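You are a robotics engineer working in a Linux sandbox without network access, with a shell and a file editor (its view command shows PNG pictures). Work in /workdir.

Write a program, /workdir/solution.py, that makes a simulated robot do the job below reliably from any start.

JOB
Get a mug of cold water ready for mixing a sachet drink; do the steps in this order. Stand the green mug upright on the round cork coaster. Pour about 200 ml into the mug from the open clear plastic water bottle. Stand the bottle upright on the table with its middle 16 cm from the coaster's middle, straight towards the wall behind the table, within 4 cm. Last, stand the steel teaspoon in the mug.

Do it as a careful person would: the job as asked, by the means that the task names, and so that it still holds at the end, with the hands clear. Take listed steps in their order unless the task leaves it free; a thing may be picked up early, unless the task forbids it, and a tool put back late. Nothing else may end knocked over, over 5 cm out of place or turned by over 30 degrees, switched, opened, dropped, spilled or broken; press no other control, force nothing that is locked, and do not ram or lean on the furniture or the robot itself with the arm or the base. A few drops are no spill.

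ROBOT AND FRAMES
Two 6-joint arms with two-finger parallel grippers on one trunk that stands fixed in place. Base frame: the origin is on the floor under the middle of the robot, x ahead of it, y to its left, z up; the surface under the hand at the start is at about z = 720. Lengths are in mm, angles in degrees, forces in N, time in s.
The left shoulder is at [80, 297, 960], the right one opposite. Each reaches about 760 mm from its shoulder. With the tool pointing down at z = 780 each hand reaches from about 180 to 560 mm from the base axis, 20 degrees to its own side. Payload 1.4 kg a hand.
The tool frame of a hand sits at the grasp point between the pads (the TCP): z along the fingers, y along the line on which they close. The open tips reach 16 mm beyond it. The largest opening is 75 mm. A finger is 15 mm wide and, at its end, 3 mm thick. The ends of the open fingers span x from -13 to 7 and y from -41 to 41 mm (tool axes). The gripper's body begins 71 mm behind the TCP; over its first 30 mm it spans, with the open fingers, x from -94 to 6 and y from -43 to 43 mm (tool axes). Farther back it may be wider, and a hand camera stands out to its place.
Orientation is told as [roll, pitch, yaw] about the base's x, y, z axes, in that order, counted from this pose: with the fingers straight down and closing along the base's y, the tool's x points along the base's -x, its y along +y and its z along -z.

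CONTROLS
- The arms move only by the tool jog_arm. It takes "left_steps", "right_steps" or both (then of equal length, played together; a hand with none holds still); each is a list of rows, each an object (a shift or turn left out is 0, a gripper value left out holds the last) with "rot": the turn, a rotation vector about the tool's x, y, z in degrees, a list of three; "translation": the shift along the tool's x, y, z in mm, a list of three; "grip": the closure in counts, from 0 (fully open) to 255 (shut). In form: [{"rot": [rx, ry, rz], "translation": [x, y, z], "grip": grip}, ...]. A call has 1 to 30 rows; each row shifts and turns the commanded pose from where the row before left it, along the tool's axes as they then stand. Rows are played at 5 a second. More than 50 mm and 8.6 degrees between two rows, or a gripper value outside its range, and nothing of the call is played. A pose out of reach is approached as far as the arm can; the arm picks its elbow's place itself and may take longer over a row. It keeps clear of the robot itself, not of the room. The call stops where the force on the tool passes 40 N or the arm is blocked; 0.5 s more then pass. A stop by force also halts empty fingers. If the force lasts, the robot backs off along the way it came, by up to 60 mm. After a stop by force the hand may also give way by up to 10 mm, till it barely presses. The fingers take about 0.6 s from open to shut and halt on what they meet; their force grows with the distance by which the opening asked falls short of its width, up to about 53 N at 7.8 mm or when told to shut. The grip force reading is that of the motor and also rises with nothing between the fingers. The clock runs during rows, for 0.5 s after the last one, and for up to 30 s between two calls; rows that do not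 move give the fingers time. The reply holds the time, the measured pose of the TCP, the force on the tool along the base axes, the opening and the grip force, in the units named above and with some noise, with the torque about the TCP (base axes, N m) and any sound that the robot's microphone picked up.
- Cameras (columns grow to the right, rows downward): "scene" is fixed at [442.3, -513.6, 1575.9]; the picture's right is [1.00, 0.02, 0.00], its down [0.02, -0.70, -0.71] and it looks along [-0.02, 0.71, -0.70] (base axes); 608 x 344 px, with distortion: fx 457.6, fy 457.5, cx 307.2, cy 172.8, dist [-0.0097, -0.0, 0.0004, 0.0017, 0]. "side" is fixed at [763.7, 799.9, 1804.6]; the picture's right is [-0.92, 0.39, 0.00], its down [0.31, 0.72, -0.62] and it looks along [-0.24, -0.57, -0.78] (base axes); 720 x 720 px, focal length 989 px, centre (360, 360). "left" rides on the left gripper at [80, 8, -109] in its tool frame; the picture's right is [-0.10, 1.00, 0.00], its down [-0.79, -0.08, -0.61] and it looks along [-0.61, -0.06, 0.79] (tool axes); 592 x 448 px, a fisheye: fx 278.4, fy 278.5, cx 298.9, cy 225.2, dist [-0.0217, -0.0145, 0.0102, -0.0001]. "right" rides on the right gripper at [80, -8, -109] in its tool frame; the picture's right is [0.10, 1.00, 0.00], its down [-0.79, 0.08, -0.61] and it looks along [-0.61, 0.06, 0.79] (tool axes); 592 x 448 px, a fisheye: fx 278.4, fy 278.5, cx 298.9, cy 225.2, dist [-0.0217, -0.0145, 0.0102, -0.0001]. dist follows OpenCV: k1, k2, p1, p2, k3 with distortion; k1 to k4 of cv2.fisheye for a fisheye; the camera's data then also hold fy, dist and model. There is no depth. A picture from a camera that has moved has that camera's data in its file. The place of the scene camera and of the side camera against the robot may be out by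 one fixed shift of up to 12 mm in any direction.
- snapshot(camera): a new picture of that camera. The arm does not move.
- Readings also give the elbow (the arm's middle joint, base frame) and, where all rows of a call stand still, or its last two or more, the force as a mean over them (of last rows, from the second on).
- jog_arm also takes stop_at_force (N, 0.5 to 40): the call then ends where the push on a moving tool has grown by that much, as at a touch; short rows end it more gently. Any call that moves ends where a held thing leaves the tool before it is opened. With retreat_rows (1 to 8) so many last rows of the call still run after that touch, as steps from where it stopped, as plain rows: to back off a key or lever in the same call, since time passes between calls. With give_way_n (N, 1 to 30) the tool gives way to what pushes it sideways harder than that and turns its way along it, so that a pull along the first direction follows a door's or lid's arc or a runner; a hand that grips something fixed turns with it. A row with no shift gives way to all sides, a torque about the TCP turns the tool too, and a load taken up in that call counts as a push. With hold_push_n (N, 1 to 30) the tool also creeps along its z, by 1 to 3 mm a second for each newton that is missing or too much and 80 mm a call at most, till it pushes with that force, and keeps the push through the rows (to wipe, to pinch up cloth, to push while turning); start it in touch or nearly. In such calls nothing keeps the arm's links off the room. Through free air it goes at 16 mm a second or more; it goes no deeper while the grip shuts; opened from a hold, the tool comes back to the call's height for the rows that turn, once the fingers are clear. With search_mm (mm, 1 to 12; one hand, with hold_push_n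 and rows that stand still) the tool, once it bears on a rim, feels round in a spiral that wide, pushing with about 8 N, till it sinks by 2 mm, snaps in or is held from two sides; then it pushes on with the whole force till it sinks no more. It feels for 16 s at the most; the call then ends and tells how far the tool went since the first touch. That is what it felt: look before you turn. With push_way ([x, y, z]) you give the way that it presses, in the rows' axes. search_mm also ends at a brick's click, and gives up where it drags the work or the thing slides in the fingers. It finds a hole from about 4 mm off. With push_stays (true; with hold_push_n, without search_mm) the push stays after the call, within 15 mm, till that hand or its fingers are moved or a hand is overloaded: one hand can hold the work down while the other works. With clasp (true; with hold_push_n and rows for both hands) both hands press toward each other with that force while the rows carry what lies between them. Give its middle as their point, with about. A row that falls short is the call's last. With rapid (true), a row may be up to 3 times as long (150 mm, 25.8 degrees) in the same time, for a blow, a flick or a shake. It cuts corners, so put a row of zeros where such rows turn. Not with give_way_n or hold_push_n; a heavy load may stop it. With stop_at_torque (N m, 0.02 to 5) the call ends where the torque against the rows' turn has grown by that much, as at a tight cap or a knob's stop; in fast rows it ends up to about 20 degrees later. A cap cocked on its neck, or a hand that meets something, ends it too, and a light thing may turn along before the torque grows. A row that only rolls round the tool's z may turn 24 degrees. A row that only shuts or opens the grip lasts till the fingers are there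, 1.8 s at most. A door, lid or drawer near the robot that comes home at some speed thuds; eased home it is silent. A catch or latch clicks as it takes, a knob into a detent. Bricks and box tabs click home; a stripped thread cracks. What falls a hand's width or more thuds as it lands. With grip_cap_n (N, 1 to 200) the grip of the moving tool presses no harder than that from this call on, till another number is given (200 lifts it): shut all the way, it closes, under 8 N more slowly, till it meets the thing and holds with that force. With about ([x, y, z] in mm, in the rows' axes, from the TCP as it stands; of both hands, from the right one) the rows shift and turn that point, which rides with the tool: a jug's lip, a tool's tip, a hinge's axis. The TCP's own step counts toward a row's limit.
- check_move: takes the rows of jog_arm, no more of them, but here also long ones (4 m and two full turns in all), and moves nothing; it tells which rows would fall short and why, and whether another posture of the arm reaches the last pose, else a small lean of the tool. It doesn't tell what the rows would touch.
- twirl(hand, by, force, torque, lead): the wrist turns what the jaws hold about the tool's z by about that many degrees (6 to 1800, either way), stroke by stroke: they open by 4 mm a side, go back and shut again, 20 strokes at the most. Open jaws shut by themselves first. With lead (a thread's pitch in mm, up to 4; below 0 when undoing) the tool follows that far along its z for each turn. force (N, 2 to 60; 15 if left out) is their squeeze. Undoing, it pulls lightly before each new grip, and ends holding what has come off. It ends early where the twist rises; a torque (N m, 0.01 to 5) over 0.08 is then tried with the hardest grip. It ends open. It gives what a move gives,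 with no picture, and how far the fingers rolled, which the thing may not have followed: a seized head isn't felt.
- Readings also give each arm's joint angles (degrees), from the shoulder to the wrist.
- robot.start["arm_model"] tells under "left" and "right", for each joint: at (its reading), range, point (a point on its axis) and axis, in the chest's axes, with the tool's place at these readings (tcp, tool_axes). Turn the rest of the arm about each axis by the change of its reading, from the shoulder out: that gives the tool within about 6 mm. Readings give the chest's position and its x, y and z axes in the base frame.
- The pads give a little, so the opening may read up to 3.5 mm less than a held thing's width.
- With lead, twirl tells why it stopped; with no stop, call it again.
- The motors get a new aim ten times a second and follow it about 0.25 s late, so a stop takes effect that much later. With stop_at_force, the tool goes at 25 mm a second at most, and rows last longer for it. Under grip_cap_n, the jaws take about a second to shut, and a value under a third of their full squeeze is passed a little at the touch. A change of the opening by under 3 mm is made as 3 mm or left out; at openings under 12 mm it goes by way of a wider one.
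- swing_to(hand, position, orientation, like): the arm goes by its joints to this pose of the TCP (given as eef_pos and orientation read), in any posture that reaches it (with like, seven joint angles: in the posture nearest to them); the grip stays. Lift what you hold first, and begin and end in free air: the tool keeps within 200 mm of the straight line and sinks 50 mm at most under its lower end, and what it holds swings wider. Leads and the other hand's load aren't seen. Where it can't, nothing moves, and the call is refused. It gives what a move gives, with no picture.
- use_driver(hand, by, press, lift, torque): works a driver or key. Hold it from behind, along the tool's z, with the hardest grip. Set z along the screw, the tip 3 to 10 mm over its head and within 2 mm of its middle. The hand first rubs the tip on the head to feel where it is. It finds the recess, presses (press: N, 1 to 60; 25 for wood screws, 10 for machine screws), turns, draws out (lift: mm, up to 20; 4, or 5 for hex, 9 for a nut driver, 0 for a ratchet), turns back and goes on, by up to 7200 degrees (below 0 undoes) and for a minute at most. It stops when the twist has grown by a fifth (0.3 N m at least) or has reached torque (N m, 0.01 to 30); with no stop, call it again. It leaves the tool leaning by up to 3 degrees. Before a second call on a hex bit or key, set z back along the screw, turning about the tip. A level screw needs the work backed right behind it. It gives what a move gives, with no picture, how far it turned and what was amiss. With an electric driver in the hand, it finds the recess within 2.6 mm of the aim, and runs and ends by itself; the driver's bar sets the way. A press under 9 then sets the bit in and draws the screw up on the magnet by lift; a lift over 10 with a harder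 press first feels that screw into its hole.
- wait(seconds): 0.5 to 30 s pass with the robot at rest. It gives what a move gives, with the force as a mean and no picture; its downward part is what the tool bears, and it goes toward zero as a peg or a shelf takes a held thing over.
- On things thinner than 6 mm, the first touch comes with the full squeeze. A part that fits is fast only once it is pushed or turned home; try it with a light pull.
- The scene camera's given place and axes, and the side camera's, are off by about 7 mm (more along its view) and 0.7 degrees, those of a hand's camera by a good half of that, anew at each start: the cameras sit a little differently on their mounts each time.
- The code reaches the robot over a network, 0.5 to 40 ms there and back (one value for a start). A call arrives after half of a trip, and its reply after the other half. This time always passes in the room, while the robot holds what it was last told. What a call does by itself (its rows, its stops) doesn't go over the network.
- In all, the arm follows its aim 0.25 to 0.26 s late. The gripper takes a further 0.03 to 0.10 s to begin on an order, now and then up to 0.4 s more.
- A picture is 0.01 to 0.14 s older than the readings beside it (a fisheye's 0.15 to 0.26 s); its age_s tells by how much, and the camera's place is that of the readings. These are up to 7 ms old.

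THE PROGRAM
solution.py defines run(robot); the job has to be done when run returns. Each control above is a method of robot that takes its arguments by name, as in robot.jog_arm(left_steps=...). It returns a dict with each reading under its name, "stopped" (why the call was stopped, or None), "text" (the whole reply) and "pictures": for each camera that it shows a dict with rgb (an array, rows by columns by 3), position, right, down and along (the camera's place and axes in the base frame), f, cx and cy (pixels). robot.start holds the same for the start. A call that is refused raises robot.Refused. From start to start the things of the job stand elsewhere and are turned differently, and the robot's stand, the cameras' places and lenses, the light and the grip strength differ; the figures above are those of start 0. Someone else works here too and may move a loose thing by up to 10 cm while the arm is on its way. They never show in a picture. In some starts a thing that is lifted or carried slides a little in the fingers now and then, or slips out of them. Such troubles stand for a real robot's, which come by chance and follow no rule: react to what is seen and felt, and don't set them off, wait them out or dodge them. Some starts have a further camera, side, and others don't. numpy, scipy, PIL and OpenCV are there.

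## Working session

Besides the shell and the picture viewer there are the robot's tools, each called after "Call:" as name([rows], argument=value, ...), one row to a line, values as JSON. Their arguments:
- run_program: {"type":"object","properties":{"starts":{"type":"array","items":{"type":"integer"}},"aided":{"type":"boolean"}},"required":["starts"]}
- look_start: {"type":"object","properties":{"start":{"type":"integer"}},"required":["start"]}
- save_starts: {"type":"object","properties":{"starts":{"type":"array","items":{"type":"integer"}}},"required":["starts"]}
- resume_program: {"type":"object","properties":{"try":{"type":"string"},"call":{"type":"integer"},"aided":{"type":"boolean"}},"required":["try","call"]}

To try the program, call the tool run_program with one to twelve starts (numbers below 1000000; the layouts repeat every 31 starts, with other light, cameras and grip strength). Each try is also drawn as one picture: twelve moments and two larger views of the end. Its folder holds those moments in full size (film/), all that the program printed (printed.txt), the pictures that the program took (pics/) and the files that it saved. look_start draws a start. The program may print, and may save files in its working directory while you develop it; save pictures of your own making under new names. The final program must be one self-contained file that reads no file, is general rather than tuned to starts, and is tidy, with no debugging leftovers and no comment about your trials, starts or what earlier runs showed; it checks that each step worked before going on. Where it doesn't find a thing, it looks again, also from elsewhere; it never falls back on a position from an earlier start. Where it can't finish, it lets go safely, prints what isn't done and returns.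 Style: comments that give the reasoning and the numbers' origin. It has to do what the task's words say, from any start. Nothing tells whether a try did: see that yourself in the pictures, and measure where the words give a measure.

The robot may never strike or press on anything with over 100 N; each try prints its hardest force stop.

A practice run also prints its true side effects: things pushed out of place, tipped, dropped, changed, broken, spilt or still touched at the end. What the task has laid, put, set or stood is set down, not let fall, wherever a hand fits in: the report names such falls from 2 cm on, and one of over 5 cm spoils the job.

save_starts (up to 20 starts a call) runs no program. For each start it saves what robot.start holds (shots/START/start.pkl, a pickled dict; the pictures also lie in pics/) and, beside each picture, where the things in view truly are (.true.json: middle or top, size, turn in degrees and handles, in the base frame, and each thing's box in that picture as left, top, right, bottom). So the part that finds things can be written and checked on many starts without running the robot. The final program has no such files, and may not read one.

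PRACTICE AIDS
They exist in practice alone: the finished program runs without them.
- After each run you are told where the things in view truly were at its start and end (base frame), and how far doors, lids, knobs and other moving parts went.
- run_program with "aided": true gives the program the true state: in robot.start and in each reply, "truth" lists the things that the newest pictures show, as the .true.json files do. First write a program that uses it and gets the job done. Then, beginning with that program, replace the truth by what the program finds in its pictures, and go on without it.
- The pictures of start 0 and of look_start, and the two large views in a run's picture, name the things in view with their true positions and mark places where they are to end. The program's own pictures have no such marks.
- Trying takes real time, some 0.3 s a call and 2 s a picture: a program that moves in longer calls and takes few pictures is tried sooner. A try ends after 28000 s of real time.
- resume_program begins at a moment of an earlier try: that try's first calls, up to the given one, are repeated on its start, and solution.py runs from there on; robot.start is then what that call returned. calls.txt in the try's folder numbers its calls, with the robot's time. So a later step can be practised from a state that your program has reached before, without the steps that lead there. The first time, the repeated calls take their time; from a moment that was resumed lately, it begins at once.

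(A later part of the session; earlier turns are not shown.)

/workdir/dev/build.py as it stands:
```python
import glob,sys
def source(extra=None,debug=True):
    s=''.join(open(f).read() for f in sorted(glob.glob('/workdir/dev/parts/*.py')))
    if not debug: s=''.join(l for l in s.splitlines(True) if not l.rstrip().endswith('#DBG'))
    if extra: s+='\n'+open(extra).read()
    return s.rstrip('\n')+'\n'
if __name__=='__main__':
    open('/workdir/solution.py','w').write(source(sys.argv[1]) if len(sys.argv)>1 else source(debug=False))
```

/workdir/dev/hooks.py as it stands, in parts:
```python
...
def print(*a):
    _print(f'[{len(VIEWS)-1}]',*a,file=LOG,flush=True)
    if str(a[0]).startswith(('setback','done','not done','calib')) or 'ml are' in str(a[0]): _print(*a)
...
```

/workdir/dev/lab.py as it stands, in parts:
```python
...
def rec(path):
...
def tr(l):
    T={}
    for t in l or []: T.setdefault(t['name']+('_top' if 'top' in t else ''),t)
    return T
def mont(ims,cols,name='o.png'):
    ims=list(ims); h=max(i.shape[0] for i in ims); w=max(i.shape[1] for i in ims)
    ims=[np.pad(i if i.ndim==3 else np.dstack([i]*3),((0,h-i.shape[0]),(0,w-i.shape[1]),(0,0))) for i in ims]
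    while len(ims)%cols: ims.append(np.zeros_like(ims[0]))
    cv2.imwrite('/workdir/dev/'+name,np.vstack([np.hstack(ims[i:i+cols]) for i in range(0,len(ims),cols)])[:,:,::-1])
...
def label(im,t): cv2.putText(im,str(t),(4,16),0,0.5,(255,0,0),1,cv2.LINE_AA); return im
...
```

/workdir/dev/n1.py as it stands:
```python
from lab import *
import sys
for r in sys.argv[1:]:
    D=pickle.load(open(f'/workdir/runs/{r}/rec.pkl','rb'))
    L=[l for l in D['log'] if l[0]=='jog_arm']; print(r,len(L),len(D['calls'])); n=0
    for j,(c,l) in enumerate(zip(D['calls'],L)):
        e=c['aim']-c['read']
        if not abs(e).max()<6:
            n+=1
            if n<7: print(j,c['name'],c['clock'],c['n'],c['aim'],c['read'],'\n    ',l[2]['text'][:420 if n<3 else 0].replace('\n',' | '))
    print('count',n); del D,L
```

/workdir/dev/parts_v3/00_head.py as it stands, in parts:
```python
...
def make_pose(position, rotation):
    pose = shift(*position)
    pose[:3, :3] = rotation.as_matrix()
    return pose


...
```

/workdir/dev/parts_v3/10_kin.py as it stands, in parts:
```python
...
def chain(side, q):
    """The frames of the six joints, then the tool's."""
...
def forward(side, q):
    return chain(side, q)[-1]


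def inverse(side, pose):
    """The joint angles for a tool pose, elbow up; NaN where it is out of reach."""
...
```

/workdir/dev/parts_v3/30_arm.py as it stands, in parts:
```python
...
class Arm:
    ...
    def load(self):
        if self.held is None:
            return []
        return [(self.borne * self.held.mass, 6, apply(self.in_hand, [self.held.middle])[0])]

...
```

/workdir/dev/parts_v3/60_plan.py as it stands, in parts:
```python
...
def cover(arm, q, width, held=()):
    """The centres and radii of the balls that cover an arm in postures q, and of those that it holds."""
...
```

```bash
cd /workdir/dev; cat hooks.py; python n1.py 016_start5; cat > q1.py <<'E'
from lab import *
D=pickle.load(open('/workdir/runs/016_start5/rec.pkl','rb'))
L=[l for l in D['log'] if l[0]=='jog_arm']
for j in range(193,199):
    print(j,D['calls'][j]['name'],D['calls'][j]['n'],L[j][2]['text'][:1200]); print()
E
python q1.py
```

```text
import pickle, time
class Rec:
    def __init__(s,robot): s.r=robot; s.log=[]; s.Refused=robot.Refused; s.start=robot.start
    def __getattr__(s,n):
        def f(**k):
            o=getattr(s.r,n)(**k); s.log.append((n,k,{a:b for a,b in o.items() if a!='pictures'})); return o
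        return f
VIEWS=[]; TAG=['survey']; JOB=[]; CALLS=[]
_vi=View.__init__
def _vi2(s,arm,pic):
    _vi(s,arm,pic); VIEWS.append(dict(name=arm.name,joints=s.joints,pic=pic,tag=TAG[0],width=arm.width,truth=arm.robot.log[-1][2].get('truth'),clock=arm.reply['clock'],held=arm.held and arm.held.name,in_hand=arm.in_hand,things={t.name:t.pose for t in JOB[0].things},other=(arm.other.held and arm.other.held.name,arm.other.pose@arm.other.in_hand)))
View.__init__=_vi2
np.set_printoptions(precision=1,suppress=True,linewidth=200)
_ac=Arm.call
def _ac2(s,rows,**k):
    try: _ac(s,rows,**k)
    finally: CALLS.append(dict(name=s.name,aim=inverse(s.side,s.aim),read=s.read('joint angles')[JOINTS],motion=s.motion.copy(),tau=torques(s.side,s.joints,s.load),trim=s.trim.copy(),n=len(rows),tag=TAG[0],held=s.held and s.held.name,pose=s.pose,in_hand=s.in_hand,force=s.read('contact_force'),stopped=s.reply['stopped'],clock=s.reply['clock'],width=s.width))
Arm.call=_ac2
_ji=Job.__init__
def _ji2(s,r): _ji(s,r); JOB.append(s)
Job.__init__=_ji2
LOG=open('log.txt','w'); _print=print
def print(*a):
    _print(f'[{len(VIEWS)-1}]',*a,file=LOG,flush=True)
    if str(a[0]).startswith(('setback','done','not done','calib')) or 'ml are' in str(a[0]): _print(*a)
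def tagged(name):
    f=getattr(Job,name)
    @functools.wraps(f)
    def g(s,*a):
        TAG[0]=name if s.overview else 'survey'; print('==',name,round(max(a.reply['clock'] for a in s.arms)),round(time.process_time())); return f(s,*a)
    setattr(Job,name,g)
for n in ('look_round','place_mug','pour_water','stand_bottle','stand_spoon','shift_spoon','sort_out'): tagged(n)
_run=run
def run(robot):
    robot=Rec(robot)
    try: _run(robot)
    finally:
        job=JOB[0]; print('end',round(time.process_time()))
        pickle.dump(dict(start=robot.start,views=VIEWS,calls=CALLS,arms={a.name:dict(offsets=a.offsets,mount=a.mount,base=a.base,field=getattr(a,'field',None)) for a in job.arms},log=robot.log,things={t.name:t.pose for t in job.things}),open('rec.pkl','wb'))
016_start5 216 216
196 left 505.7 22 [ 49.24  17.21  75.28  78.23 119.58  77.3 ] [ 39.2   3.8  87.5  67.9 114.9  41.7] 
     clock: 505.7 | left_eef_pos: [349.2, 120.5, 1044.5] | left_orientation: [3.8, -31.8, 6.1] | left_contact_force: [-1.2, 0.9, -1.6] | left_moment: [-0.05, 0.04, -0.01] | left_grip_width: 74.9 | left_finger_force: 0.1 | left_joint angles: [39.2, 3.8, 0.0, 87.5, 67.9, 114.9, 41.7] | left_elbow: [89.0, 275.9, 1223.0] | left hand out of reach, approached as far as the arm can: row 18 (row 18: the arm would meet the other arm; short by 5.0 m
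197 left 511.3 18 [ 24.24 -25.53 137.2   19.28 123.49 107.3 ] [  0.9 -14.  121.7  15.4  90.5  74.1] 
     clock: 511.3 | left_eef_pos: [462.4, 253.1, 1057.4] | left_orientation: [-55.9, -13.5, 80.7] | left_contact_force: [1.6, 1.6, 2.6] | left_moment: [0.03, 0.11, -0.05] | left_grip_width: 74.9 | left_finger_force: 0.1 | left_joint angles: [0.9, -14.0, 0.0, 121.7, 15.4, 90.5, 74.1] | left_elbow: [16.0, 301.2, 1216.1] | right_eef_pos: [424.0, -2.5, 842.7] | right_orientation: [-0.2, -57.5, -0.9] | right_contact_force: [-1.3, -1.9, -2.3] | right_
198 left 514.5 10 [-23.24  -1.66  97.27  74.22  64.49   5.7 ] [-15.9  34.1  39.1  87.8  70.6   3.6] 
     
count 3
193 left 21 clock: 490.1
left_eef_pos: [458.4, 0.1, 1029.3]
left_orientation: [57.5, -20.7, -98.8]
left_contact_force: [0.2, 0.8, 2.9]
left_moment: [0.08, 0.13, -0.08]
left_grip_width: 74.9
left_finger_force: 0.0
left_joint angles: [48.1, 12.5, 0.0, 102.5, 8.1, 112.8, -51.7]
left_elbow: [112.2, 243.2, 1217.9]
right_eef_pos: [423.5, -3.1, 842.6]
right_orientation: [0.0, -57.3, -0.9]
right_contact_force: [-1.6, -1.4, -2.8]
right_moment: [0.0, 0.1, 0.02]
right_grip_width: 54.2
right_finger_force: 20.0
right_joint angles: [50.3, 29.0, 0.0, 116.5, -9.8, 131.0, 34.0]
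right_elbow: [155.1, -185.9, 1190.9]
left joints allow a turn about the tool's z of: [0.0, -30.0]
chest position: [0.0, 0.1, 960.0]
chest axes: [[1.0, 0.0, -0.0001], [0.0, 1.0, 0.0], [0.0001, 0.0, 1.0]]

194 left 15 clock: 495.7
left_eef_pos: [463.8, 190.3, 1017.9]
left_orientation: [58.1, -2.2, -131.4]
left_contact_force: [1.0, 0.4, 2.1]
left_moment: [0.03, 0.14, 0.02]
left_grip_width: 74.9
left_finger_force: 0.1
left_joint angles: [9.8, -10.3, 0.0, 129.7, 7.2, 62.4, -106.3]
left_elbow: [33.2, 304.9, 1220.0]
right_eef_pos: [424.0, -3.2, 842.7]
right_orientation: [-0.2, -57.4, -0.9]
right_contact_force: [-1.8, -3.7, -1.6]
right_moment: [0.04, 0.09, 0.06]
right_grip_width: 53.8
right_finger_force: 20.7
right_joint angles: [50.4, 29.2, 0.0, 116.3, -9.8, 131.3, 34.0]
right_elbow: [154.8, -185.0, 1189.9]
left joints allow a turn about the tool's z of: [10.0, -230.0]
chest position: [0.0, 0.1, 960.0]
chest axes: [[1.0, 0.0, -0.0001], [0.0, 1.0, 0.0], [0.0001, 0.0, 1.0]]

195 left 13 clock: 500.2
left_eef_pos: [257.4, 20.2, 1192.8]
left_orientation: [45.2, -0.8, -115.6]
left_contact_force: [-1.0, 4.3, -5.8]
left_moment: [-0.06, 0.03, 0.03]
left_grip_width: 74.9
left_finger_force: 0.1
left_joint angles: [74.8, 2.5, 0.0, 65.2, 78.5, 122.1, -50.4]
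left_elbow: [67.9, 270.0, 1224.0]
right_eef_pos: [424.0, -3.0, 842.8]
right_orientation: [-0.2, -57.4, -0.9]
right_contact_force: [-1.1, -3.5, -1.9]
right_moment: [0.01, 0.03, 0.09]
right_grip_width: 53.8
right_finger_force: 20.9
right_joint angles: [50.4, 29.2, 0.0, 116.3, -9.8, 131.3, 34.0]
right_elbow: [154.8, -185.0, 1189.9]
left joints allow a turn about the tool's z of: [60.0, -180.0]
chest position: [0.0, 0.1, 960.0]
chest axes: [[1.0, 0.0, 0.0], [0.0, 1.0, 0.0], [0.0, 0.0, 1.0]]

196 left 22 clock: 505.7
left_eef_pos: [349.2, 120.5, 1044.5]
left_orientation: [3.8, -31.8, 6.1]
left_contact_force: [-1.2, 0.9, -1.6]
left_moment: [-0.05, 0.04, -0.01]
left_grip_width: 74.9
left_finger_force: 0.1
left_joint angles: [39.2, 3.8, 0.0, 87.5, 67.9, 114.9, 41.7]
left_elbow: [89.0, 275.9, 1223.0]
left hand out of reach, approached as far as the arm can: row 18 (row 18: the arm would meet the other arm; short by 5.0 mm and 2.0 degrees)
right_eef_pos: [424.0, -2.8, 842.7]
right_orientation: [-0.2, -57.5, -0.9]
right_contact_force: [-1.9, -1.9, -2.9]
right_moment: [-0.04, 0.11, 0.02]
right_grip_width: 53.8
right_finger_force: 20.7
right_joint angles: [50.4, 29.3, 0.0, 116.3, -9.8, 131.3, 34.0]
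right_elbow: [154.8, -185.0, 1189.9]
left joints allow a turn about the tool's z of: [0.0, -70.0]
chest position: [0.0, 0.1, 960.0]
chest axes: [[1.0, 0.0, 0.0], [0.0, 1.0, 0.0], [0.0, 0.0, 1.0]]

197 left 18 clock: 511.3
left_eef_pos: [462.4, 253.1, 1057.4]
left_orientation: [-55.9, -13.5, 80.7]
left_contact_force: [1.6, 1.6, 2.6]
left_moment: [0.03, 0.11, -0.05]
left_grip_width: 74.9
left_finger_force: 0.1
left_joint angles: [0.9, -14.0, 0.0, 121.7, 15.4, 90.5, 74.1]
left_elbow: [16.0, 301.2, 1216.1]
right_eef_pos: [424.0, -2.5, 842.7]
right_orientation: [-0.2, -57.5, -0.9]
right_contact_force: [-1.3, -1.9, -2.3]
right_moment: [-0.02, 0.08, 0.06]
right_grip_width: 53.8
right_finger_force: 21.1
right_joint angles: [50.4, 29.3, 0.0, 116.2, -9.8, 131.3, 34.0]
right_elbow: [154.8, -185.0, 1189.9]
left joints allow a turn about the tool's z of: [200.0, -40.0]
chest position: [0.0, 0.1, 960.0]
chest axes: [[1.0, 0.0, 0.0], [0.0, 1.0, 0.0], [0.0, 0.0, 1.0]]

198 left 10 clock: 514.5
left_eef_pos: [478.2, 359.1, 1075.2]
left_orientation: [-20.5, -17.7, 19.4]
left_contact_force: [-1.6, -1.0, 0.5]
left_moment: [0.0, -0.03, 0.07]
left_grip_width: 74.9
left_finger_force: 0.0
left_joint angles: [-15.9, 34.1, 0.0, 39.1, 87.8, 70.6, 3.6]
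left_elbow: [220.9, 345.9, 1179.0]
left hand out of reach, approached as far as the arm can: row 8 (row 8: joint 4 at its end (1 is at the shoulder); short by 14.0 mm and 5.0 degrees)
right_eef_pos: [424.1, -2.4, 842.7]
right_orientation: [-0.2, -57.5, -0.8]
right_contact_force: [-1.4, -2.0, -1.8]
right_moment: [0.0, 0.06, 0.02]
right_grip_width: 53.8
right_finger_force: 20.7
right_joint angles: [50.5, 29.3, 0.0, 116.2, -9.8, 131.3, 34.0]
right_elbow: [154.8, -185.0, 1189.9]
left joints allow a turn about the tool's z of: [120.0, -120.0]
chest position: [0.1, 0.1, 960.0]
chest axes: [[1.0, 0.0, -0.0001], [0.0, 1.0, 0.0], [0.0001, 0.0, 1.0]]
```

```bash
cd /workdir/dev; cat > q2.py <<'E'
from lab import *
class A: pass
l,r=A(),A(); l.side=1;r.side=-1;l.base=r.base=np.eye(4)
ql=np.array([39.2,3.8,87.5,67.9,114.9,41.7]); qr=np.array([50.4,29.3,116.3,-9.8,131.3,34.0])
a,ra=cover(l,ql,75); b,rb=cover(r,qr,54)
d=cdist(a,b)-ra[:,None]-rb
i,j=np.unravel_index(d.argmin(),d.shape); print(d.min(),i,j,a[i],b[j],ra[i],rb[j],len(a))
for f in chain(1,ql): print(f[:3,3])
for f in chain(-1,qr): print(f[:3,3])
D=pickle.load(open('/workdir/runs/016_start5/rec.pkl','rb'))
for n,x in D['arms'].items(): print(n,x['offsets'],x['base'][:3,3])
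c=D['calls'][195];print(c['aim'],c['read'])
q0=np.array([74.8,2.5,65.2,78.5,122.1,-50.4]); q1=np.array([49,17,76,78,119,77.])
L=[l for l in D['log'] if l[0]=='jog_arm']
P=forward(1,c['aim'])
for k,row in enumerate(L[196][1]['left_steps']):
    P=P@make_pose(row['translation'],Rotation.from_rotvec(row['rot'],degrees=True)); q=inverse(1,P)
    a,ra=cover(l,q,75); d=cdist(a,b)-ra[:,None]-rb; i,j=np.unravel_index(d.argmin(),d.shape); print(k+1,q,d.min().round(),i,j,P[:3,3])
print(D['start'].keys()); print(D['start']['arm_model'])
E
python q2.py
```

```text
-1.2012028206824539 20 5 [ 349.06   76.88 1038.28] [ 339.76   38.17 1017.72] 0.0 46.0 78
[ 60. 300. 960.]
[ 75.5  287.36 960.  ]
[  89.06  276.3  1223.42]
[ 279.92  120.63 1277.85]
[ 300.29  104.03 1208.67]
[ 300.29  104.03 1208.67]
[ 348.86  120.5  1044.47]
[  60. -300.  960.]
[  72.75 -284.59  960.  ]
[ 155.1  -185.04 1190.23]
[ 274.89  -40.24 1021.97]
[307.77  -0.49 968.92]
[307.77  -0.49 968.92]
[424.17  -2.99 842.28]
left [ 0.24  0.37  0.29 -3.26  1.72 -1.68] [-7.72 -9.07  6.94]
right [ 0.22  0.44 -0.43 -6.62  0.41 -2.38] [-26.84  -5.64   7.49]
[ 74.76   3.33  64.29  79.04 122.55 -50.3 ] [ 74.8   2.5  65.2  78.5 122.1 -50.4]
1 [ 71.16  -1.71  70.35  76.33 120.07 -49.22] 72.0 46 1 [ 266.4    42.42 1187.73]
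2 [ 67.33  -4.98  74.66  74.61 118.22 -47.96] 81.0 46 1 [ 275.45   62.96 1180.62]
3 [ 63.08  -7.68  78.36  73.06 116.21 -46.16] 91.0 48 1 [ 284.55   82.89 1172.59]
4 [ 58.65  -9.82  81.5   71.62 114.14 -44.14] 93.0 8 5 [ 293.27  101.61 1164.25]
5 [ 54.04 -11.46  84.21  70.25 112.05 -41.8 ] 89.0 8 5 [ 301.77  119.34 1155.53]
6 [ 49.39 -12.58  86.53  68.93 110.03 -39.02] 87.0 8 5 [ 310.02  135.91 1146.4 ]
7 [ 44.89 -13.16  88.47  67.67 108.22 -35.66] 86.0 8 5 [ 317.88  150.89 1136.91]
8 [ 40.77 -13.22  90.05  66.49 106.76 -31.59] 85.0 8 5 [ 325.22  163.79 1127.16]
9 [ 37.37 -11.56  91.21  65.44 105.87 -26.6 ] 78.0 8 5 [ 334.24  171.63 1111.73]
10 [ 34.79 -10.62  92.02  64.57 105.56 -20.72] 76.0 8 5 [ 339.77  178.23 1101.79]
11 [ 33.05  -9.36  92.53  63.89 106.26 -14.01] 73.0 8 5 [ 344.76  182.44 1092.39]
12 [ 32.32  -7.78  92.69  63.52 107.19  -6.44] 68.0 8 5 [ 348.1   181.45 1083.01]
13 [ 32.42  -6.01  92.19  63.46 108.4    1.7 ] 60.0 8 5 [ 351.06  175.89 1076.14]
14 [ 33.51  -4.07  91.21  64.27 109.85  10.21] 50.0 8 5 [ 350.98  166.25 1070.12]
15 [ 34.76  -1.96  90.46  65.04 111.43  19.  ] 38.0 12 5 [ 351.04  155.77 1062.15]
16 [ 36.34   0.28  89.42  66.02 113.    27.77] 23.0 20 5 [ 350.85  143.3  1054.98]
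17 [ 38.12   2.62  88.08  67.29 114.46  36.38] 8.0 20 5 [ 350.16  129.65 1048.45]
18 [ 40.02   5.07  86.46  68.82 115.77  44.74] -6.0 20 5 [ 349.07  115.24 1042.53]
19 [ 42.     7.61  84.53  70.58 116.91  52.83] -19.0 20 5 [ 347.61  100.27 1037.15]
20 [ 44.05  10.32  82.25  72.59 117.89  60.73] -27.0 20 5 [ 345.75   84.61 1032.22]
21 [ 46.34  13.38  79.34  75.02 118.75  68.71] -29.0 18 5 [ 343.08   67.14 1027.65]
22 [ 49.24  17.21  75.28  78.23 119.58  77.3 ] -15.0 18 5 [ 338.49   45.45 1023.24]
dict_keys(['stopped', 'text', 'clock', 'left_eef_pos', 'left_orientation', 'left_contact_force', 'left_moment', 'left_grip_width', 'left_finger_force', 'left_joint angles', 'left_elbow', 'right_eef_pos', 'right_orientation', 'right_contact_force', 'right_moment', 'right_grip_width', 'right_finger_force', 'right_joint angles', 'right_elbow', 'chest position', 'chest axes', 'truth', 'pictures', 'arm_model'])
{'left': {'at': [0.33, 4.85, 0.0, 88.48, 87.48, 89.69, -0.16], 'range': [[-148.0, 173.0], [-88.0, 118.0], [0.0, 0.0], [2.0, 175.0], [-88.0, 88.0], [2.0, 178.0], [-118.0, 118.0]], 'point': [[60.0, 300.0, -40.9], [80.0, 299.9, 0.0], [80.0, 299.9, 0.0], [102.3, 299.7, 263.1], [350.4, 298.3, 308.8], [388.8, 298.1, 234.2], [348.8, 298.2, 199.5]], 'axis': [[0.0, 0.0, -1.0], [0.0057, 1.0, 0.0], [0.0, 0.0, 0.0], [0.0057, 1.0, 0.0], [0.0057, 1.0, 0.0], [0.9999, -0.0057, -0.0141], [0.0141, 0.0054, 0.9999]], 'slides': [False, False, False, False, False, False, False], 'tcp': [303.0, 297.8, 69.1], 'tool_axes': [[-0.9999, 0.0085, 0.0141], [0.0084, 1.0, -0.0055], [-0.0141, -0.0054, -0.9999]]}, 'right': {'at': [11.78, 8.16, 0.0, 84.78, 87.19, 89.83, 11.88], 'range': [[-148.0, 173.0], [-88.0, 118.0], [0.0, 0.0], [2.0, 175.0], [-88.0, 88.0], [2.0, 178.0], [-118.0, 118.0]], 'point': [[60.0, -300.0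, -40.9], [79.6, -295.9, 0.0], [79.6, -295.9, 0.0], [116.2, -288.2, 261.3], [358.8, -237.7, 308.7], [397.3, -229.7, 234.6], [358.5, -237.6, 199.4]], 'axis': [[0.0, 0.0, 1.0], [-0.2041, 0.9789, 0.0], [0.0, 0.0, 0.0], [-0.2041, 0.9789, 0.0], [-0.2041, 0.9789, 0.0], [-0.9789, -0.2041, 0.0024], [-0.0029, 0.0024, -1.0]], 'slides': [False, False, False, False, False, False, False], 'tcp': [314.1, -237.3, 68.5], 'tool_axes': [[-1.0, 0.0017, 0.0029], [0.0017, 1.0, 0.0024], [-0.0029, 0.0024, -1.0]]}}
```

```bash
cd /workdir/dev; grep -n "spin" parts_v*/80* parts_v*/70* | head -40; ls; grep -h "pour \|hold\|tilt\|watch" ../runs/016_start0/log.txt | head -90
```

```text
parts_v2/80_job.py:67:    def pouring(self, way, spin, tilt):
parts_v2/80_job.py:68:        """The bottle's pose as it is tilted towards the heading `way`, turned by `spin` about its axis."""
parts_v2/80_job.py:73:                @ turn("y", tilt) @ shift(-13, 0, -BOTTLE_HEIGHT) @ turn("z", spin))
parts_v2/80_job.py:76:        way, spin = grid(np.arange(-180, 180, 15), [-60, -45, -30, 30, 45, 60])
parts_v2/80_job.py:77:        poses = self.pouring(way[:, None], spin[:, None], np.array([0, 20, 40, 55, 72, 84, 96.0])) @ grip
parts_v2/80_job.py:78:        return way, spin, merit(arm, poses, self.solids(self.bottle), 64, self.bottle.balls_at(inv(grip)))
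parts_v2/80_job.py:94:        way, spin, scores = self.pouring_merits(arm, grip)
parts_v2/80_job.py:95:        starts = self.pouring(way, spin, 0 * way) @ grip
parts_v2/80_job.py:99:        print("pour", way[k], spin[k], scores[k], full, arm.trim)
parts_v2/80_job.py:100:        self.watch(self.mug, arm, self.pouring(way[k], spin[k], np.array([20, 40, 60, 96, 84.0])) @ grip, rises=(52, 60, 68))
parts_v2/80_job.py:103:            arm.move(arm.inverse(self.pouring(way[k], spin[k], np.linspace(a, b, 2 + int(abs(b - a) / 2))[1:]) @ grip), speed, within=1.5)
parts_v3/80_job.py:108:    def pouring(self, way, spin, tilt):
parts_v3/80_job.py:109:        """The bottle's pose as it is tilted towards the heading `way`, turned by `spin` about its axis.
parts_v3/80_job.py:118:                @ turn("y", tilt) @ shift(-13, 0, -BOTTLE_HEIGHT) @ turn("z", spin))
parts_v3/80_job.py:121:        way, spin = grid(np.arange(-180, 180, 15), [-60, -45, -30, 30, 45, 60])
parts_v3/80_job.py:122:        poses = self.pouring(way[:, None], spin[:, None], np.array([0, 20, 40, 55, 72, 84, 96.0])) @ grip
parts_v3/80_job.py:123:        return way, spin, merit(arm, poses, self.solids(self.bottle), self.bottle.girth, self.bottle.balls_at(inv(grip)))
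parts_v3/80_job.py:143:        ways, spins, scores = self.pouring_merits(arm, grip())
parts_v3/80_job.py:144:        starts = self.pouring(ways, spins, 0 * ways) @ grip()
parts_v3/80_job.py:148:        print("pour", ways[k], spins[k], round(scores[k]))  #DBG
parts_v3/80_job.py:151:            return self.pouring(ways[k], spins[k], tilts) @ grip()
parts_v1/70_job.py:151:        away, spin, distance, rise = grid(np.arange(-180, 180, 15), [0, -30, 30, -60, 60], distances, rises)
parts_v1/70_job.py:153:        poses = (shift(*target) @ turn("z", side + 180 + away) @ turn("y", rise - 90) @ turn("z", spin)
parts_v1/70_job.py:158:        print("watch", away[k], spin[k], distance[k], rise[k])
parts_v1/70_job.py:194:    def pouring(self, way, spin, tilt):
parts_v1/70_job.py:195:        """The bottle's pose as it is tilted towards the heading `way`, turned by `spin` about its axis."""
parts_v1/70_job.py:200:                @ turn("y", tilt) @ shift(-13, 0, -BOTTLE_HEIGHT) @ turn("z", spin))
parts_v1/70_job.py:203:        way, spin = grid(np.arange(-180, 180, 15), [-60, -45, -30, 30, 45, 60])
parts_v1/70_job.py:204:        poses = self.pouring(way[:, None], spin[:, None], np.array([0, 20, 40, 55, 72, 84, 96.0])) @ grip
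parts_v1/70_job.py:205:        return way, spin, merit(arm, poses, self.solids(self.bottle), 64, self.bottle.balls_at(inv(grip)))
parts_v1/70_job.py:222:        way, spin, scores = self.pouring_merits(arm, grip)
parts_v1/70_job.py:223:        starts = self.pouring(way, spin, 0 * way) @ grip
parts_v1/70_job.py:226:        print("pour", way[k], spin[k], scores[k], arm.weigh())
parts_v1/70_job.py:230:            arm.move(arm.inverse(self.pouring(way[k], spin[k], np.linspace(a, b, 2 + int(abs(b - a) / 2))[1:]) @ grip), speed, within=1.5)
parts_v2/70_hand.py:106:        way, spin, distance, rise = grid(np.arange(-180, 180, 15), [0, -35, 35, -70, 70], [270, 330, 400, 480], rises)
parts_v2/70_hand.py:108:        hands = (shift(*target) @ turn("z", way) @ turn("y", rise - 90) @ turn("z", spin)
parts_v3/70_hand.py:113:        way, spin, distance, rise = grid(np.arange(-180, 180, 15), [0, -35, 35, -70, 70], [270, 330, 400, 480], rises)
parts_v3/70_hand.py:116:        hands = (sides @ shift(z=thing.solids[0, 2]) @ turn("y", 90 - rise) @ turn("z", spin + 180)
all.sh
b1.pkl
b1.py
b2.py
b3.py
b4.py
b5.py
ba.py
ba1.pkl
ba10.pkl
ba2.py
ba3.pkl
ba3.py
ba4.pkl
ba4.py
build.py
cache
common.py
crop.py
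dbg7.py
dbg8.py
design.py
design2.py
f1.py
f2.py
f3.py
fitm.py
g1.py
hooks.py
kin.py
lab.py
log.txt
m1.txt
m2.txt
m3.txt
m5.py
m_left.png
m_scene.png
m_side.png
mk.sh
mk_calib.py
mkc.py
mkm.py
mock.py
n1.py
o.png
o2.png
parts
parts_v1
parts_v2
parts_v3
q1.py
q2.py
r1.py
rec.pkl
s1.py
t1.py
top1.py
top2.py
top3.py
top4.py
v1.py
v10.py
v11.py
v12.py
v13.py
v14.py
v15.py
v16.py
v17.py
v18.py
v19.py
v2.py
v20.py
v21.py
v3.py
v4.py
v5.py
v6.py
v7.py
v8.py
v9.py
w1.py
w2.py
w3.py
x1.py
x2.py
x3.py
x4.py
[25]   hold mug [-0.  -0.   0.5] 0.0 0.8 0.81 6.8
[25] watch -120.0 400.0 30.0 63
[27]   hold mug [-0.7 -0.   0.9] -2.8 0.73 0.79 6.2
[40]   hold bottle [-0.8  0.   0.2] -1.3 0.48 0.45 57.4
[40] pour 90.0 -30.0 35
[40] watch 135.0 400.0 46.0 88
[42]   tilt 0.0 0.4 water 0
[43]   hold bottle [ 1.6 -0.   2.3] -13.5 -0.3 0.42 56.8
[44]   tilt 33.9 34.0 water 0
[45]   hold bottle [-0.   0.  -2.2] -4.6 0.41 0.46 56.8
[46]   tilt 70.0 70.0 water 0
[47]   hold bottle [ 0.8  0.  -0. ] -1.5 0.46 0.42 56.8
[48]   tilt 72.4 72.3 water 0
[49]   hold bottle [-0.3 -0.   0.6] -3.9 0.22 0.48 56.4
[50]   tilt 71.6 71.4 water 0
[51]   hold bottle [ 0.9 -0.   0. ] -0.7 0.5 0.45 56.8
[52]   tilt 74.2 73.9 water 0
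[53]   hold bottle [-0.2 -0.   1. ] -2.2 0.39 0.47 56.2
[54]   tilt 76.7 76.5 water 0
[55]   hold bottle [ 0.  -0.   1.5] -1.2 0.32 0.51 56.6
[56]   tilt 78.2 78.1 water 0
[57]   hold bottle [1.5 0.  1.8] 6.7 0.47 0.4 56.4
[58]   tilt 80.8 80.6 water 0
[59]   hold bottle [ 2.  -0.   0.8] 5.5 0.49 0.41 56.0
[60]   tilt 83.0 80.0 water 0
[63] pour -30.0 30.0 29
[63] watch 120.0 480.0 53.0 34
[65]   tilt 0.0 0.5 water 0
[66]   hold bottle [ 0.3 -0.   1.5] 2.2 0.53 0.46 55.6
[68]   hold bottle [ 1.8  0.  -4.4] -4.0 0.5 0.47 55.2
[93]   hold bottle [-0.2 -0.   0.2] -0.1 0.57 0.57 54.6
[93] pour 120.0 -60.0 32
[93] watch 165.0 270.0 53.0 93
[95]   tilt 0.0 0.1 water 0
[96]   hold bottle [ 5.3 -0.   2.3] 1.4 -0.37 0.47 53.6
[97]   tilt 45.7 45.9 water 0
[98]   hold bottle [-0.1 -0.  -1.5] -3.2 0.33 0.36 53.6
[99]   tilt 70.0 70.3 water 0
[100]   hold bottle [ 2.2 -0.  -0.6] 2.5 0.37 0.29 53.6
[101]   tilt 72.5 72.2 water 0
[102]   hold bottle [-0.1 -0.  -1.3] -2.5 0.35 0.37 53.6
[103]   tilt 75.1 74.8 water 0
[104]   hold bottle [ 0.3 -0.  -3. ] -4.6 0.38 0.39 53.6
[105]   tilt 77.6 77.2 water 0
[106]   hold bottle [-0.4 -0.  -1.6] -3.8 0.31 0.33 53.6
[107]   tilt 80.2 79.8 water 0
[108]   hold bottle [-0.9  0.  -1.2] -4.4 0.33 0.29 53.6
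[109]   tilt 82.6 82.3 water 0
[110]   hold bottle [-0.5 -0.  -0.4] -1.7 0.45 0.43 53.6
[111]   tilt 85.1 85.0 water 42
[112]   hold bottle [-4.   0.  -5.5] -16.6 0.4 0.39 53.6
[113]   tilt 87.7 87.6 water 102
[114]   hold bottle [-1.7 -0.  -1.7] -6.8 0.39 0.4 53.6
[115]   tilt 90.2 90.0 water 148
[116]   hold bottle [-3.4  0.  -4.8] -14.6 0.49 0.42 53.4
[117]   tilt 92.0 91.6 water 189
[118]   hold bottle [-3.6 -0.  -5.9] -16.4 0.46 0.35 53.4
[119]   tilt 92.4 92.2 water 204
[120]   tilt 0.0 0.7 water 210
[121]   hold bottle [-0.9  0.  -0.6] -4.0 0.46 0.53 53.4
[183] watch -150.0 480.0 30.0 70
```

```bash
cd /workdir/dev; for r in 1 2 5; do echo == $r; grep -h "pour \|hold b\|tilt\|watch\|setback" ../runs/016_start$r/log.txt | head -44 | cut -c1-80; done; python - <<'E'
import pickle
D=pickle.load(open('/workdir/runs/016_start1/rec.pkl','rb'))
import collections
c=collections.Counter()
for n,k,o in D['log']:
    for l in o['text'].split('\n'):
        if not l.startswith(('left_','right_','clock','chest','left joints','right joints')): c[l[:100]]+=1
print(c.most_common(20))
E
```

```text
== 1
[25] watch -135.0 400.0 50.0 64
[40]   hold bottle [-0.3  0.  -1.6] -4.7 0.48 0.5 57.7
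[40] pour 105.0 -30.0 35
[40] watch 135.0 400.0 46.0 89
[42]   tilt 0.0 0.1 water 0
[43]   hold bottle [ 0.7  0.  -3.5] -6.3 0.54 0.58 57.7
[44]   tilt 45.0 45.2 water 0
[45]   hold bottle [-0.9 -0.  -3. ] -9.0 0.49 0.52 57.7
[46]   tilt 70.0 70.1 water 0
[47]   hold bottle [-0.5 -0.  -0.5] -2.4 0.5 0.5 57.7
[48]   tilt 72.5 72.1 water 0
[49]   hold bottle [-1.9 -0.  -1.2] -7.6 0.47 0.5 57.7
[50]   tilt 75.0 74.3 water 0
[51]   hold bottle [ 4.8 -0.  -4.2] 3.6 0.48 0.34 57.7
[52]   tilt 77.5 77.1 water 0
[53]   hold bottle [-5.8 -0.  -0.1] -19.0 0.47 0.23 57.7
[54]   tilt 80.0 79.4 water 0
[55]   hold bottle [-5.  -0.  -3.4] -22.6 0.43 0.27 57.7
[56]   tilt 82.5 82.1 water 0
[57]   hold bottle [-1.7 -0.  -3.2] -11.5 0.41 0.5 57.7
[58]   tilt 85.0 84.5 water 0
[59]   hold bottle [-2.7 -0.   0.1] -10.9 0.44 0.39 57.7
[60]   tilt 87.5 87.5 water 87
[61]   hold bottle [-6.7 -0.   0.7] -19.6 0.43 0.21 57.7
[62]   tilt 89.9 89.7 water 129
[63]   hold bottle [-0.9 -0.  -3. ] -9.3 0.43 0.51 57.4
[64]   tilt 92.4 92.1 water 179
[65]   hold bottle [-2.4 -0.  -3.7] -13.9 0.43 0.44 57.4
[66]   tilt 93.2 92.9 water 202
[67]   tilt 0.0 0.6 water 202
[68]   hold bottle [ 0.  -0.  -0.5] -1.7 0.47 0.5 57.4
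[76] watch -120.0 270.0 30.0 95
== 2
[25] watch -135.0 330.0 30.0 60
[33] setback: 'place mug' has not worked out
[43] watch 165.0 330.0 50.0 65
[58]   hold bottle [-2.7  0.   0.6] -4.6 0.48 0.44 56.1
[58] pour 105.0 -45.0 34
[58] watch 120.0 270.0 46.0 94
[60]   tilt 0.0 0.3 water 0
[61]   hold bottle [-0.6 -0.   0.2] -1.3 0.42 0.43 56.1
[62]   tilt 45.0 45.3 water 0
[63]   hold bottle [-2.4 -0.   0.6] -4.0 0.43 0.45 56.1
[64]   tilt 70.0 70.5 water 0
[65]   hold bottle [ 0.4  0.  -1.2] -2.8 0.42 0.47 56.1
[66]   tilt 72.5 72.0 water 0
[67]   hold bottle [-2.2 -0.   0.7] -3.7 0.41 0.43 56.1
[68]   tilt 75.1 74.7 water 0
[69]   hold bottle [-3.2 -0.   0.6] -6.4 0.4 0.43 56.1
[70]   tilt 77.5 77.2 water 0
[71]   hold bottle [-3.2 -0.   0.5] -6.4 0.39 0.42 56.1
[72]   tilt 80.0 79.6 water 0
[73]   hold bottle [-3.2 -0.   0.5] -6.4 0.4 0.43 56.1
[74]   tilt 82.5 82.1 water 0
[75]   hold bottle [-0.2  0.  -1.2] -4.3 0.38 0.45 56.1
[76]   tilt 85.1 85.0 water 0
[77]   hold bottle [-3.1 -0.   0. ] -7.6 0.39 0.43 56.1
[78]   tilt 87.6 87.5 water 148
[79]   hold bottle [-3.1 -0.   0. ] -7.6 0.41 0.43 56.1
[80]   tilt 89.5 89.5 water 190
[81]   hold bottle [-2.5  0.  -0.9] -8.5 0.4 0.46 56.1
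[82]   tilt 90.0 89.8 water 204
[83]   tilt 0.0 0.6 water 202
[84]   hold bottle [-0.1  0.   0. ] -2.4 0.44 0.48 56.1
[92] watch -105.0 270.0 30.0 81
== 5
[25] watch 135.0 330.0 30.0 64
[35] setback: the bottle is not where it was
[45] setback: the bottle is not where it was
[70]   hold bottle [ 0.8 -0.  -0.9] -0.6 0.32 0.33 55.8
[70] pour -60.0 60.0 34
[70] watch 90.0 400.0 46.0 73
[72]   tilt 0.0 0.2 water 0
[73]   hold bottle [ 2.1 -0.  -2.8] -3.5 0.24 0.44 55.4
[74]   tilt 43.3 43.3 water 83
[75]   hold bottle [-2.9 -0.   6.1] -11.7 -0.12 0.44 55.0
[76] setback: the waterline is not to be seen
[85] setback: no clear way for the left hand
[85] setback: no clear way for the left hand
[85] setback: no clear way for the left hand
[85] setback: no clear way for the left hand
[85] setback: no clear way for the left hand
[85] setback: no clear way for the left hand
[85] setback: no clear way for the left hand
[86]   hold bottle [0.5 0.  1. ] 3.2 0.51 0.49 53.8
[86] not done: pour water, stand bottle, stand spoon
[('taken', 90)]
```

```bash
cd /workdir/dev; cat v19.py; cat v10.py; cat > q3.py <<'E'
from lab import *
import sys
D=pickle.load(open(f'/workdir/runs/{sys.argv[1]}/rec.pkl','rb'))
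idx=eval(sys.argv[2])
mont([label(D['views'][i]['pic']['rgb'].copy(),i) for i in idx],3)
print(tr(D['views'][idx[-1]]['truth']))
E
python q3.py 016_start1 "[40,43,45,53,57,65]"
```

```text
from lab import *
import sys
for r in sys.argv[1:]:
  D,arms,V=rec(r); print(r)
  for i,v in enumerate(V):
    e=v.extra
    if e['held']: n,p=e['held'],v.tool@e['in_hand']
    elif e.get('other') and e['other'][0]: n,p=e['other']
    else: continue
    nn={'bottle':'water bottle','spoon':'teaspoon'}.get(n,n)
    # truth of this picture is in the log
    t=v.truth.get(nn)
    if t is None or n!='bottle': continue
    c=apply(p,[[0,0,106.5]])[0]
    print(i,v.arm.name[0],round(v.clock),'model tilt %.1f'%np.degrees(np.arccos(p[2,2])),'true',t['tilt'],'centre off',np.array(t['centre'])-c, 'own' if e['held'] else '')
from lab import *
TH=dict(mug=make_mug(),coaster=make_coaster(),bottle=make_bottle(),spoon=make_spoon())
def draw(im,v,th,pose,col=(255,0,0),M=None):
    e=apply(inv(pose),[v.eye])[0]
    P=np.vstack([apply(pose@turn('z',bearing(e)),m[1]) for m in th.facing]+[apply(pose,m[1]) for m in th.fixed])
    U=v.pixels(P)
    if M is not None: U=U@M[:,:2].T+M[:,2]
    for u in U: cv2.circle(im,tuple(np.int32(u*16)),16,col,-1,cv2.LINE_AA,4)
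def show(v,i='',more=(),mask=False):
    im=v.rgb.copy(); im=np.uint8((im*(190/np.percentile(im,97))).clip(0,255))
    if mask:
        for c in cv2.findContours(np.isfinite(v.blind).astype(np.uint8),cv2.RETR_LIST,cv2.CHAIN_APPROX_NONE)[0]: line(im,c[:,0],(0,255,255))
    if v.extra.get('held'): draw(im,v,TH[v.extra['held']],v.tool@v.extra['in_hand'])
    o=v.extra.get('other')
    if o and o[0]: draw(im,v,TH[o[0]],o[1],(255,0,255))
    for n,p in v.extra.get('things',{}).items():
        if p is not None and n!=v.extra.get('held') and not(o and o[0]==n): draw(im,v,TH[n],p,(0,255,255))
    for n,p in more: draw(im,v,TH[n],p,(255,255,0))
    return label(im[::-1,::-1].copy(),f'{i} {v.tag} {v.arm.name} {v.clock:.0f}')
if __name__=='__main__':
    D,arms,V=rec(sys.argv[1]); idx=eval(sys.argv[2]) if len(sys.argv)>2 else range(22,len(V))
    mont([show(V[i],i) for i in idx if i<len(V)],3)
{'mug': {'name': 'mug', 'centre': [374.0, 19.0, 773.0], 'size': [116.0, 78.0, 95.0], 'yaw': -138.0, 'tilt': 0, 'foot_top_z': [726.0, 821.0], 'handles': [[334.0, -17.0, 781.0]]}, 'coaster_top': {'name': 'coaster', 'top': [386.0, 32.0, 726.0], 'size': [80.0, 80.0], 'yaw': -90.0}, 'water bottle': {'name': 'water bottle', 'centre': [418.0, -88.0, 864.0], 'size': [64.0, 64.0, 213.0], 'yaw': -166.0, 'tilt': 93, 'foot_top_z': [825.0, 903.0]}, 'pale worktable top_top': {'name': 'pale worktable top', 'top': [628.0, -290.0, 720.0], 'size': [1450.0, 735.0], 'yaw': -90.0}, 'teaspoon': {'name': 'teaspoon', 'centre': [434.0, 298.0, 727.0], 'size': [140.0, 29.0, 14.0], 'yaw': -13.0, 'tilt': 0, 'foot_top_z': [720.0, 734.0], 'handles': [[415.0, 302.0, 727.0]]}, 'coaster': {'name': 'coaster', 'centre': [386.0, 32.0, 723.0], 'size': [100.0, 100.0, 6.0], 'yaw': -90.0, 'tilt': 0, 'foot_top_z': [720.0, 726.0]}, 'lid':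 {'name': 'lid', 'centre': [550.0, -200.0, 726.0], 'size': [32.0, 32.0, 13.0], 'yaw': -90.0, 'tilt': 0, 'foot_top_z': [720.0, 733.0]}, 'kettle lid': {'name': 'kettle lid', 'centre': [830.0, -248.0, 926.0], 'handles': [[830.0, -250.0, 943.0]], 'moves': 'turns', 'axis': [1.0, 0.0, 0.0], 'pivot': [830.0, -312.0, 926.0], 'now': -0.0, 'shut_open': [0.0, 78.0]}}
```

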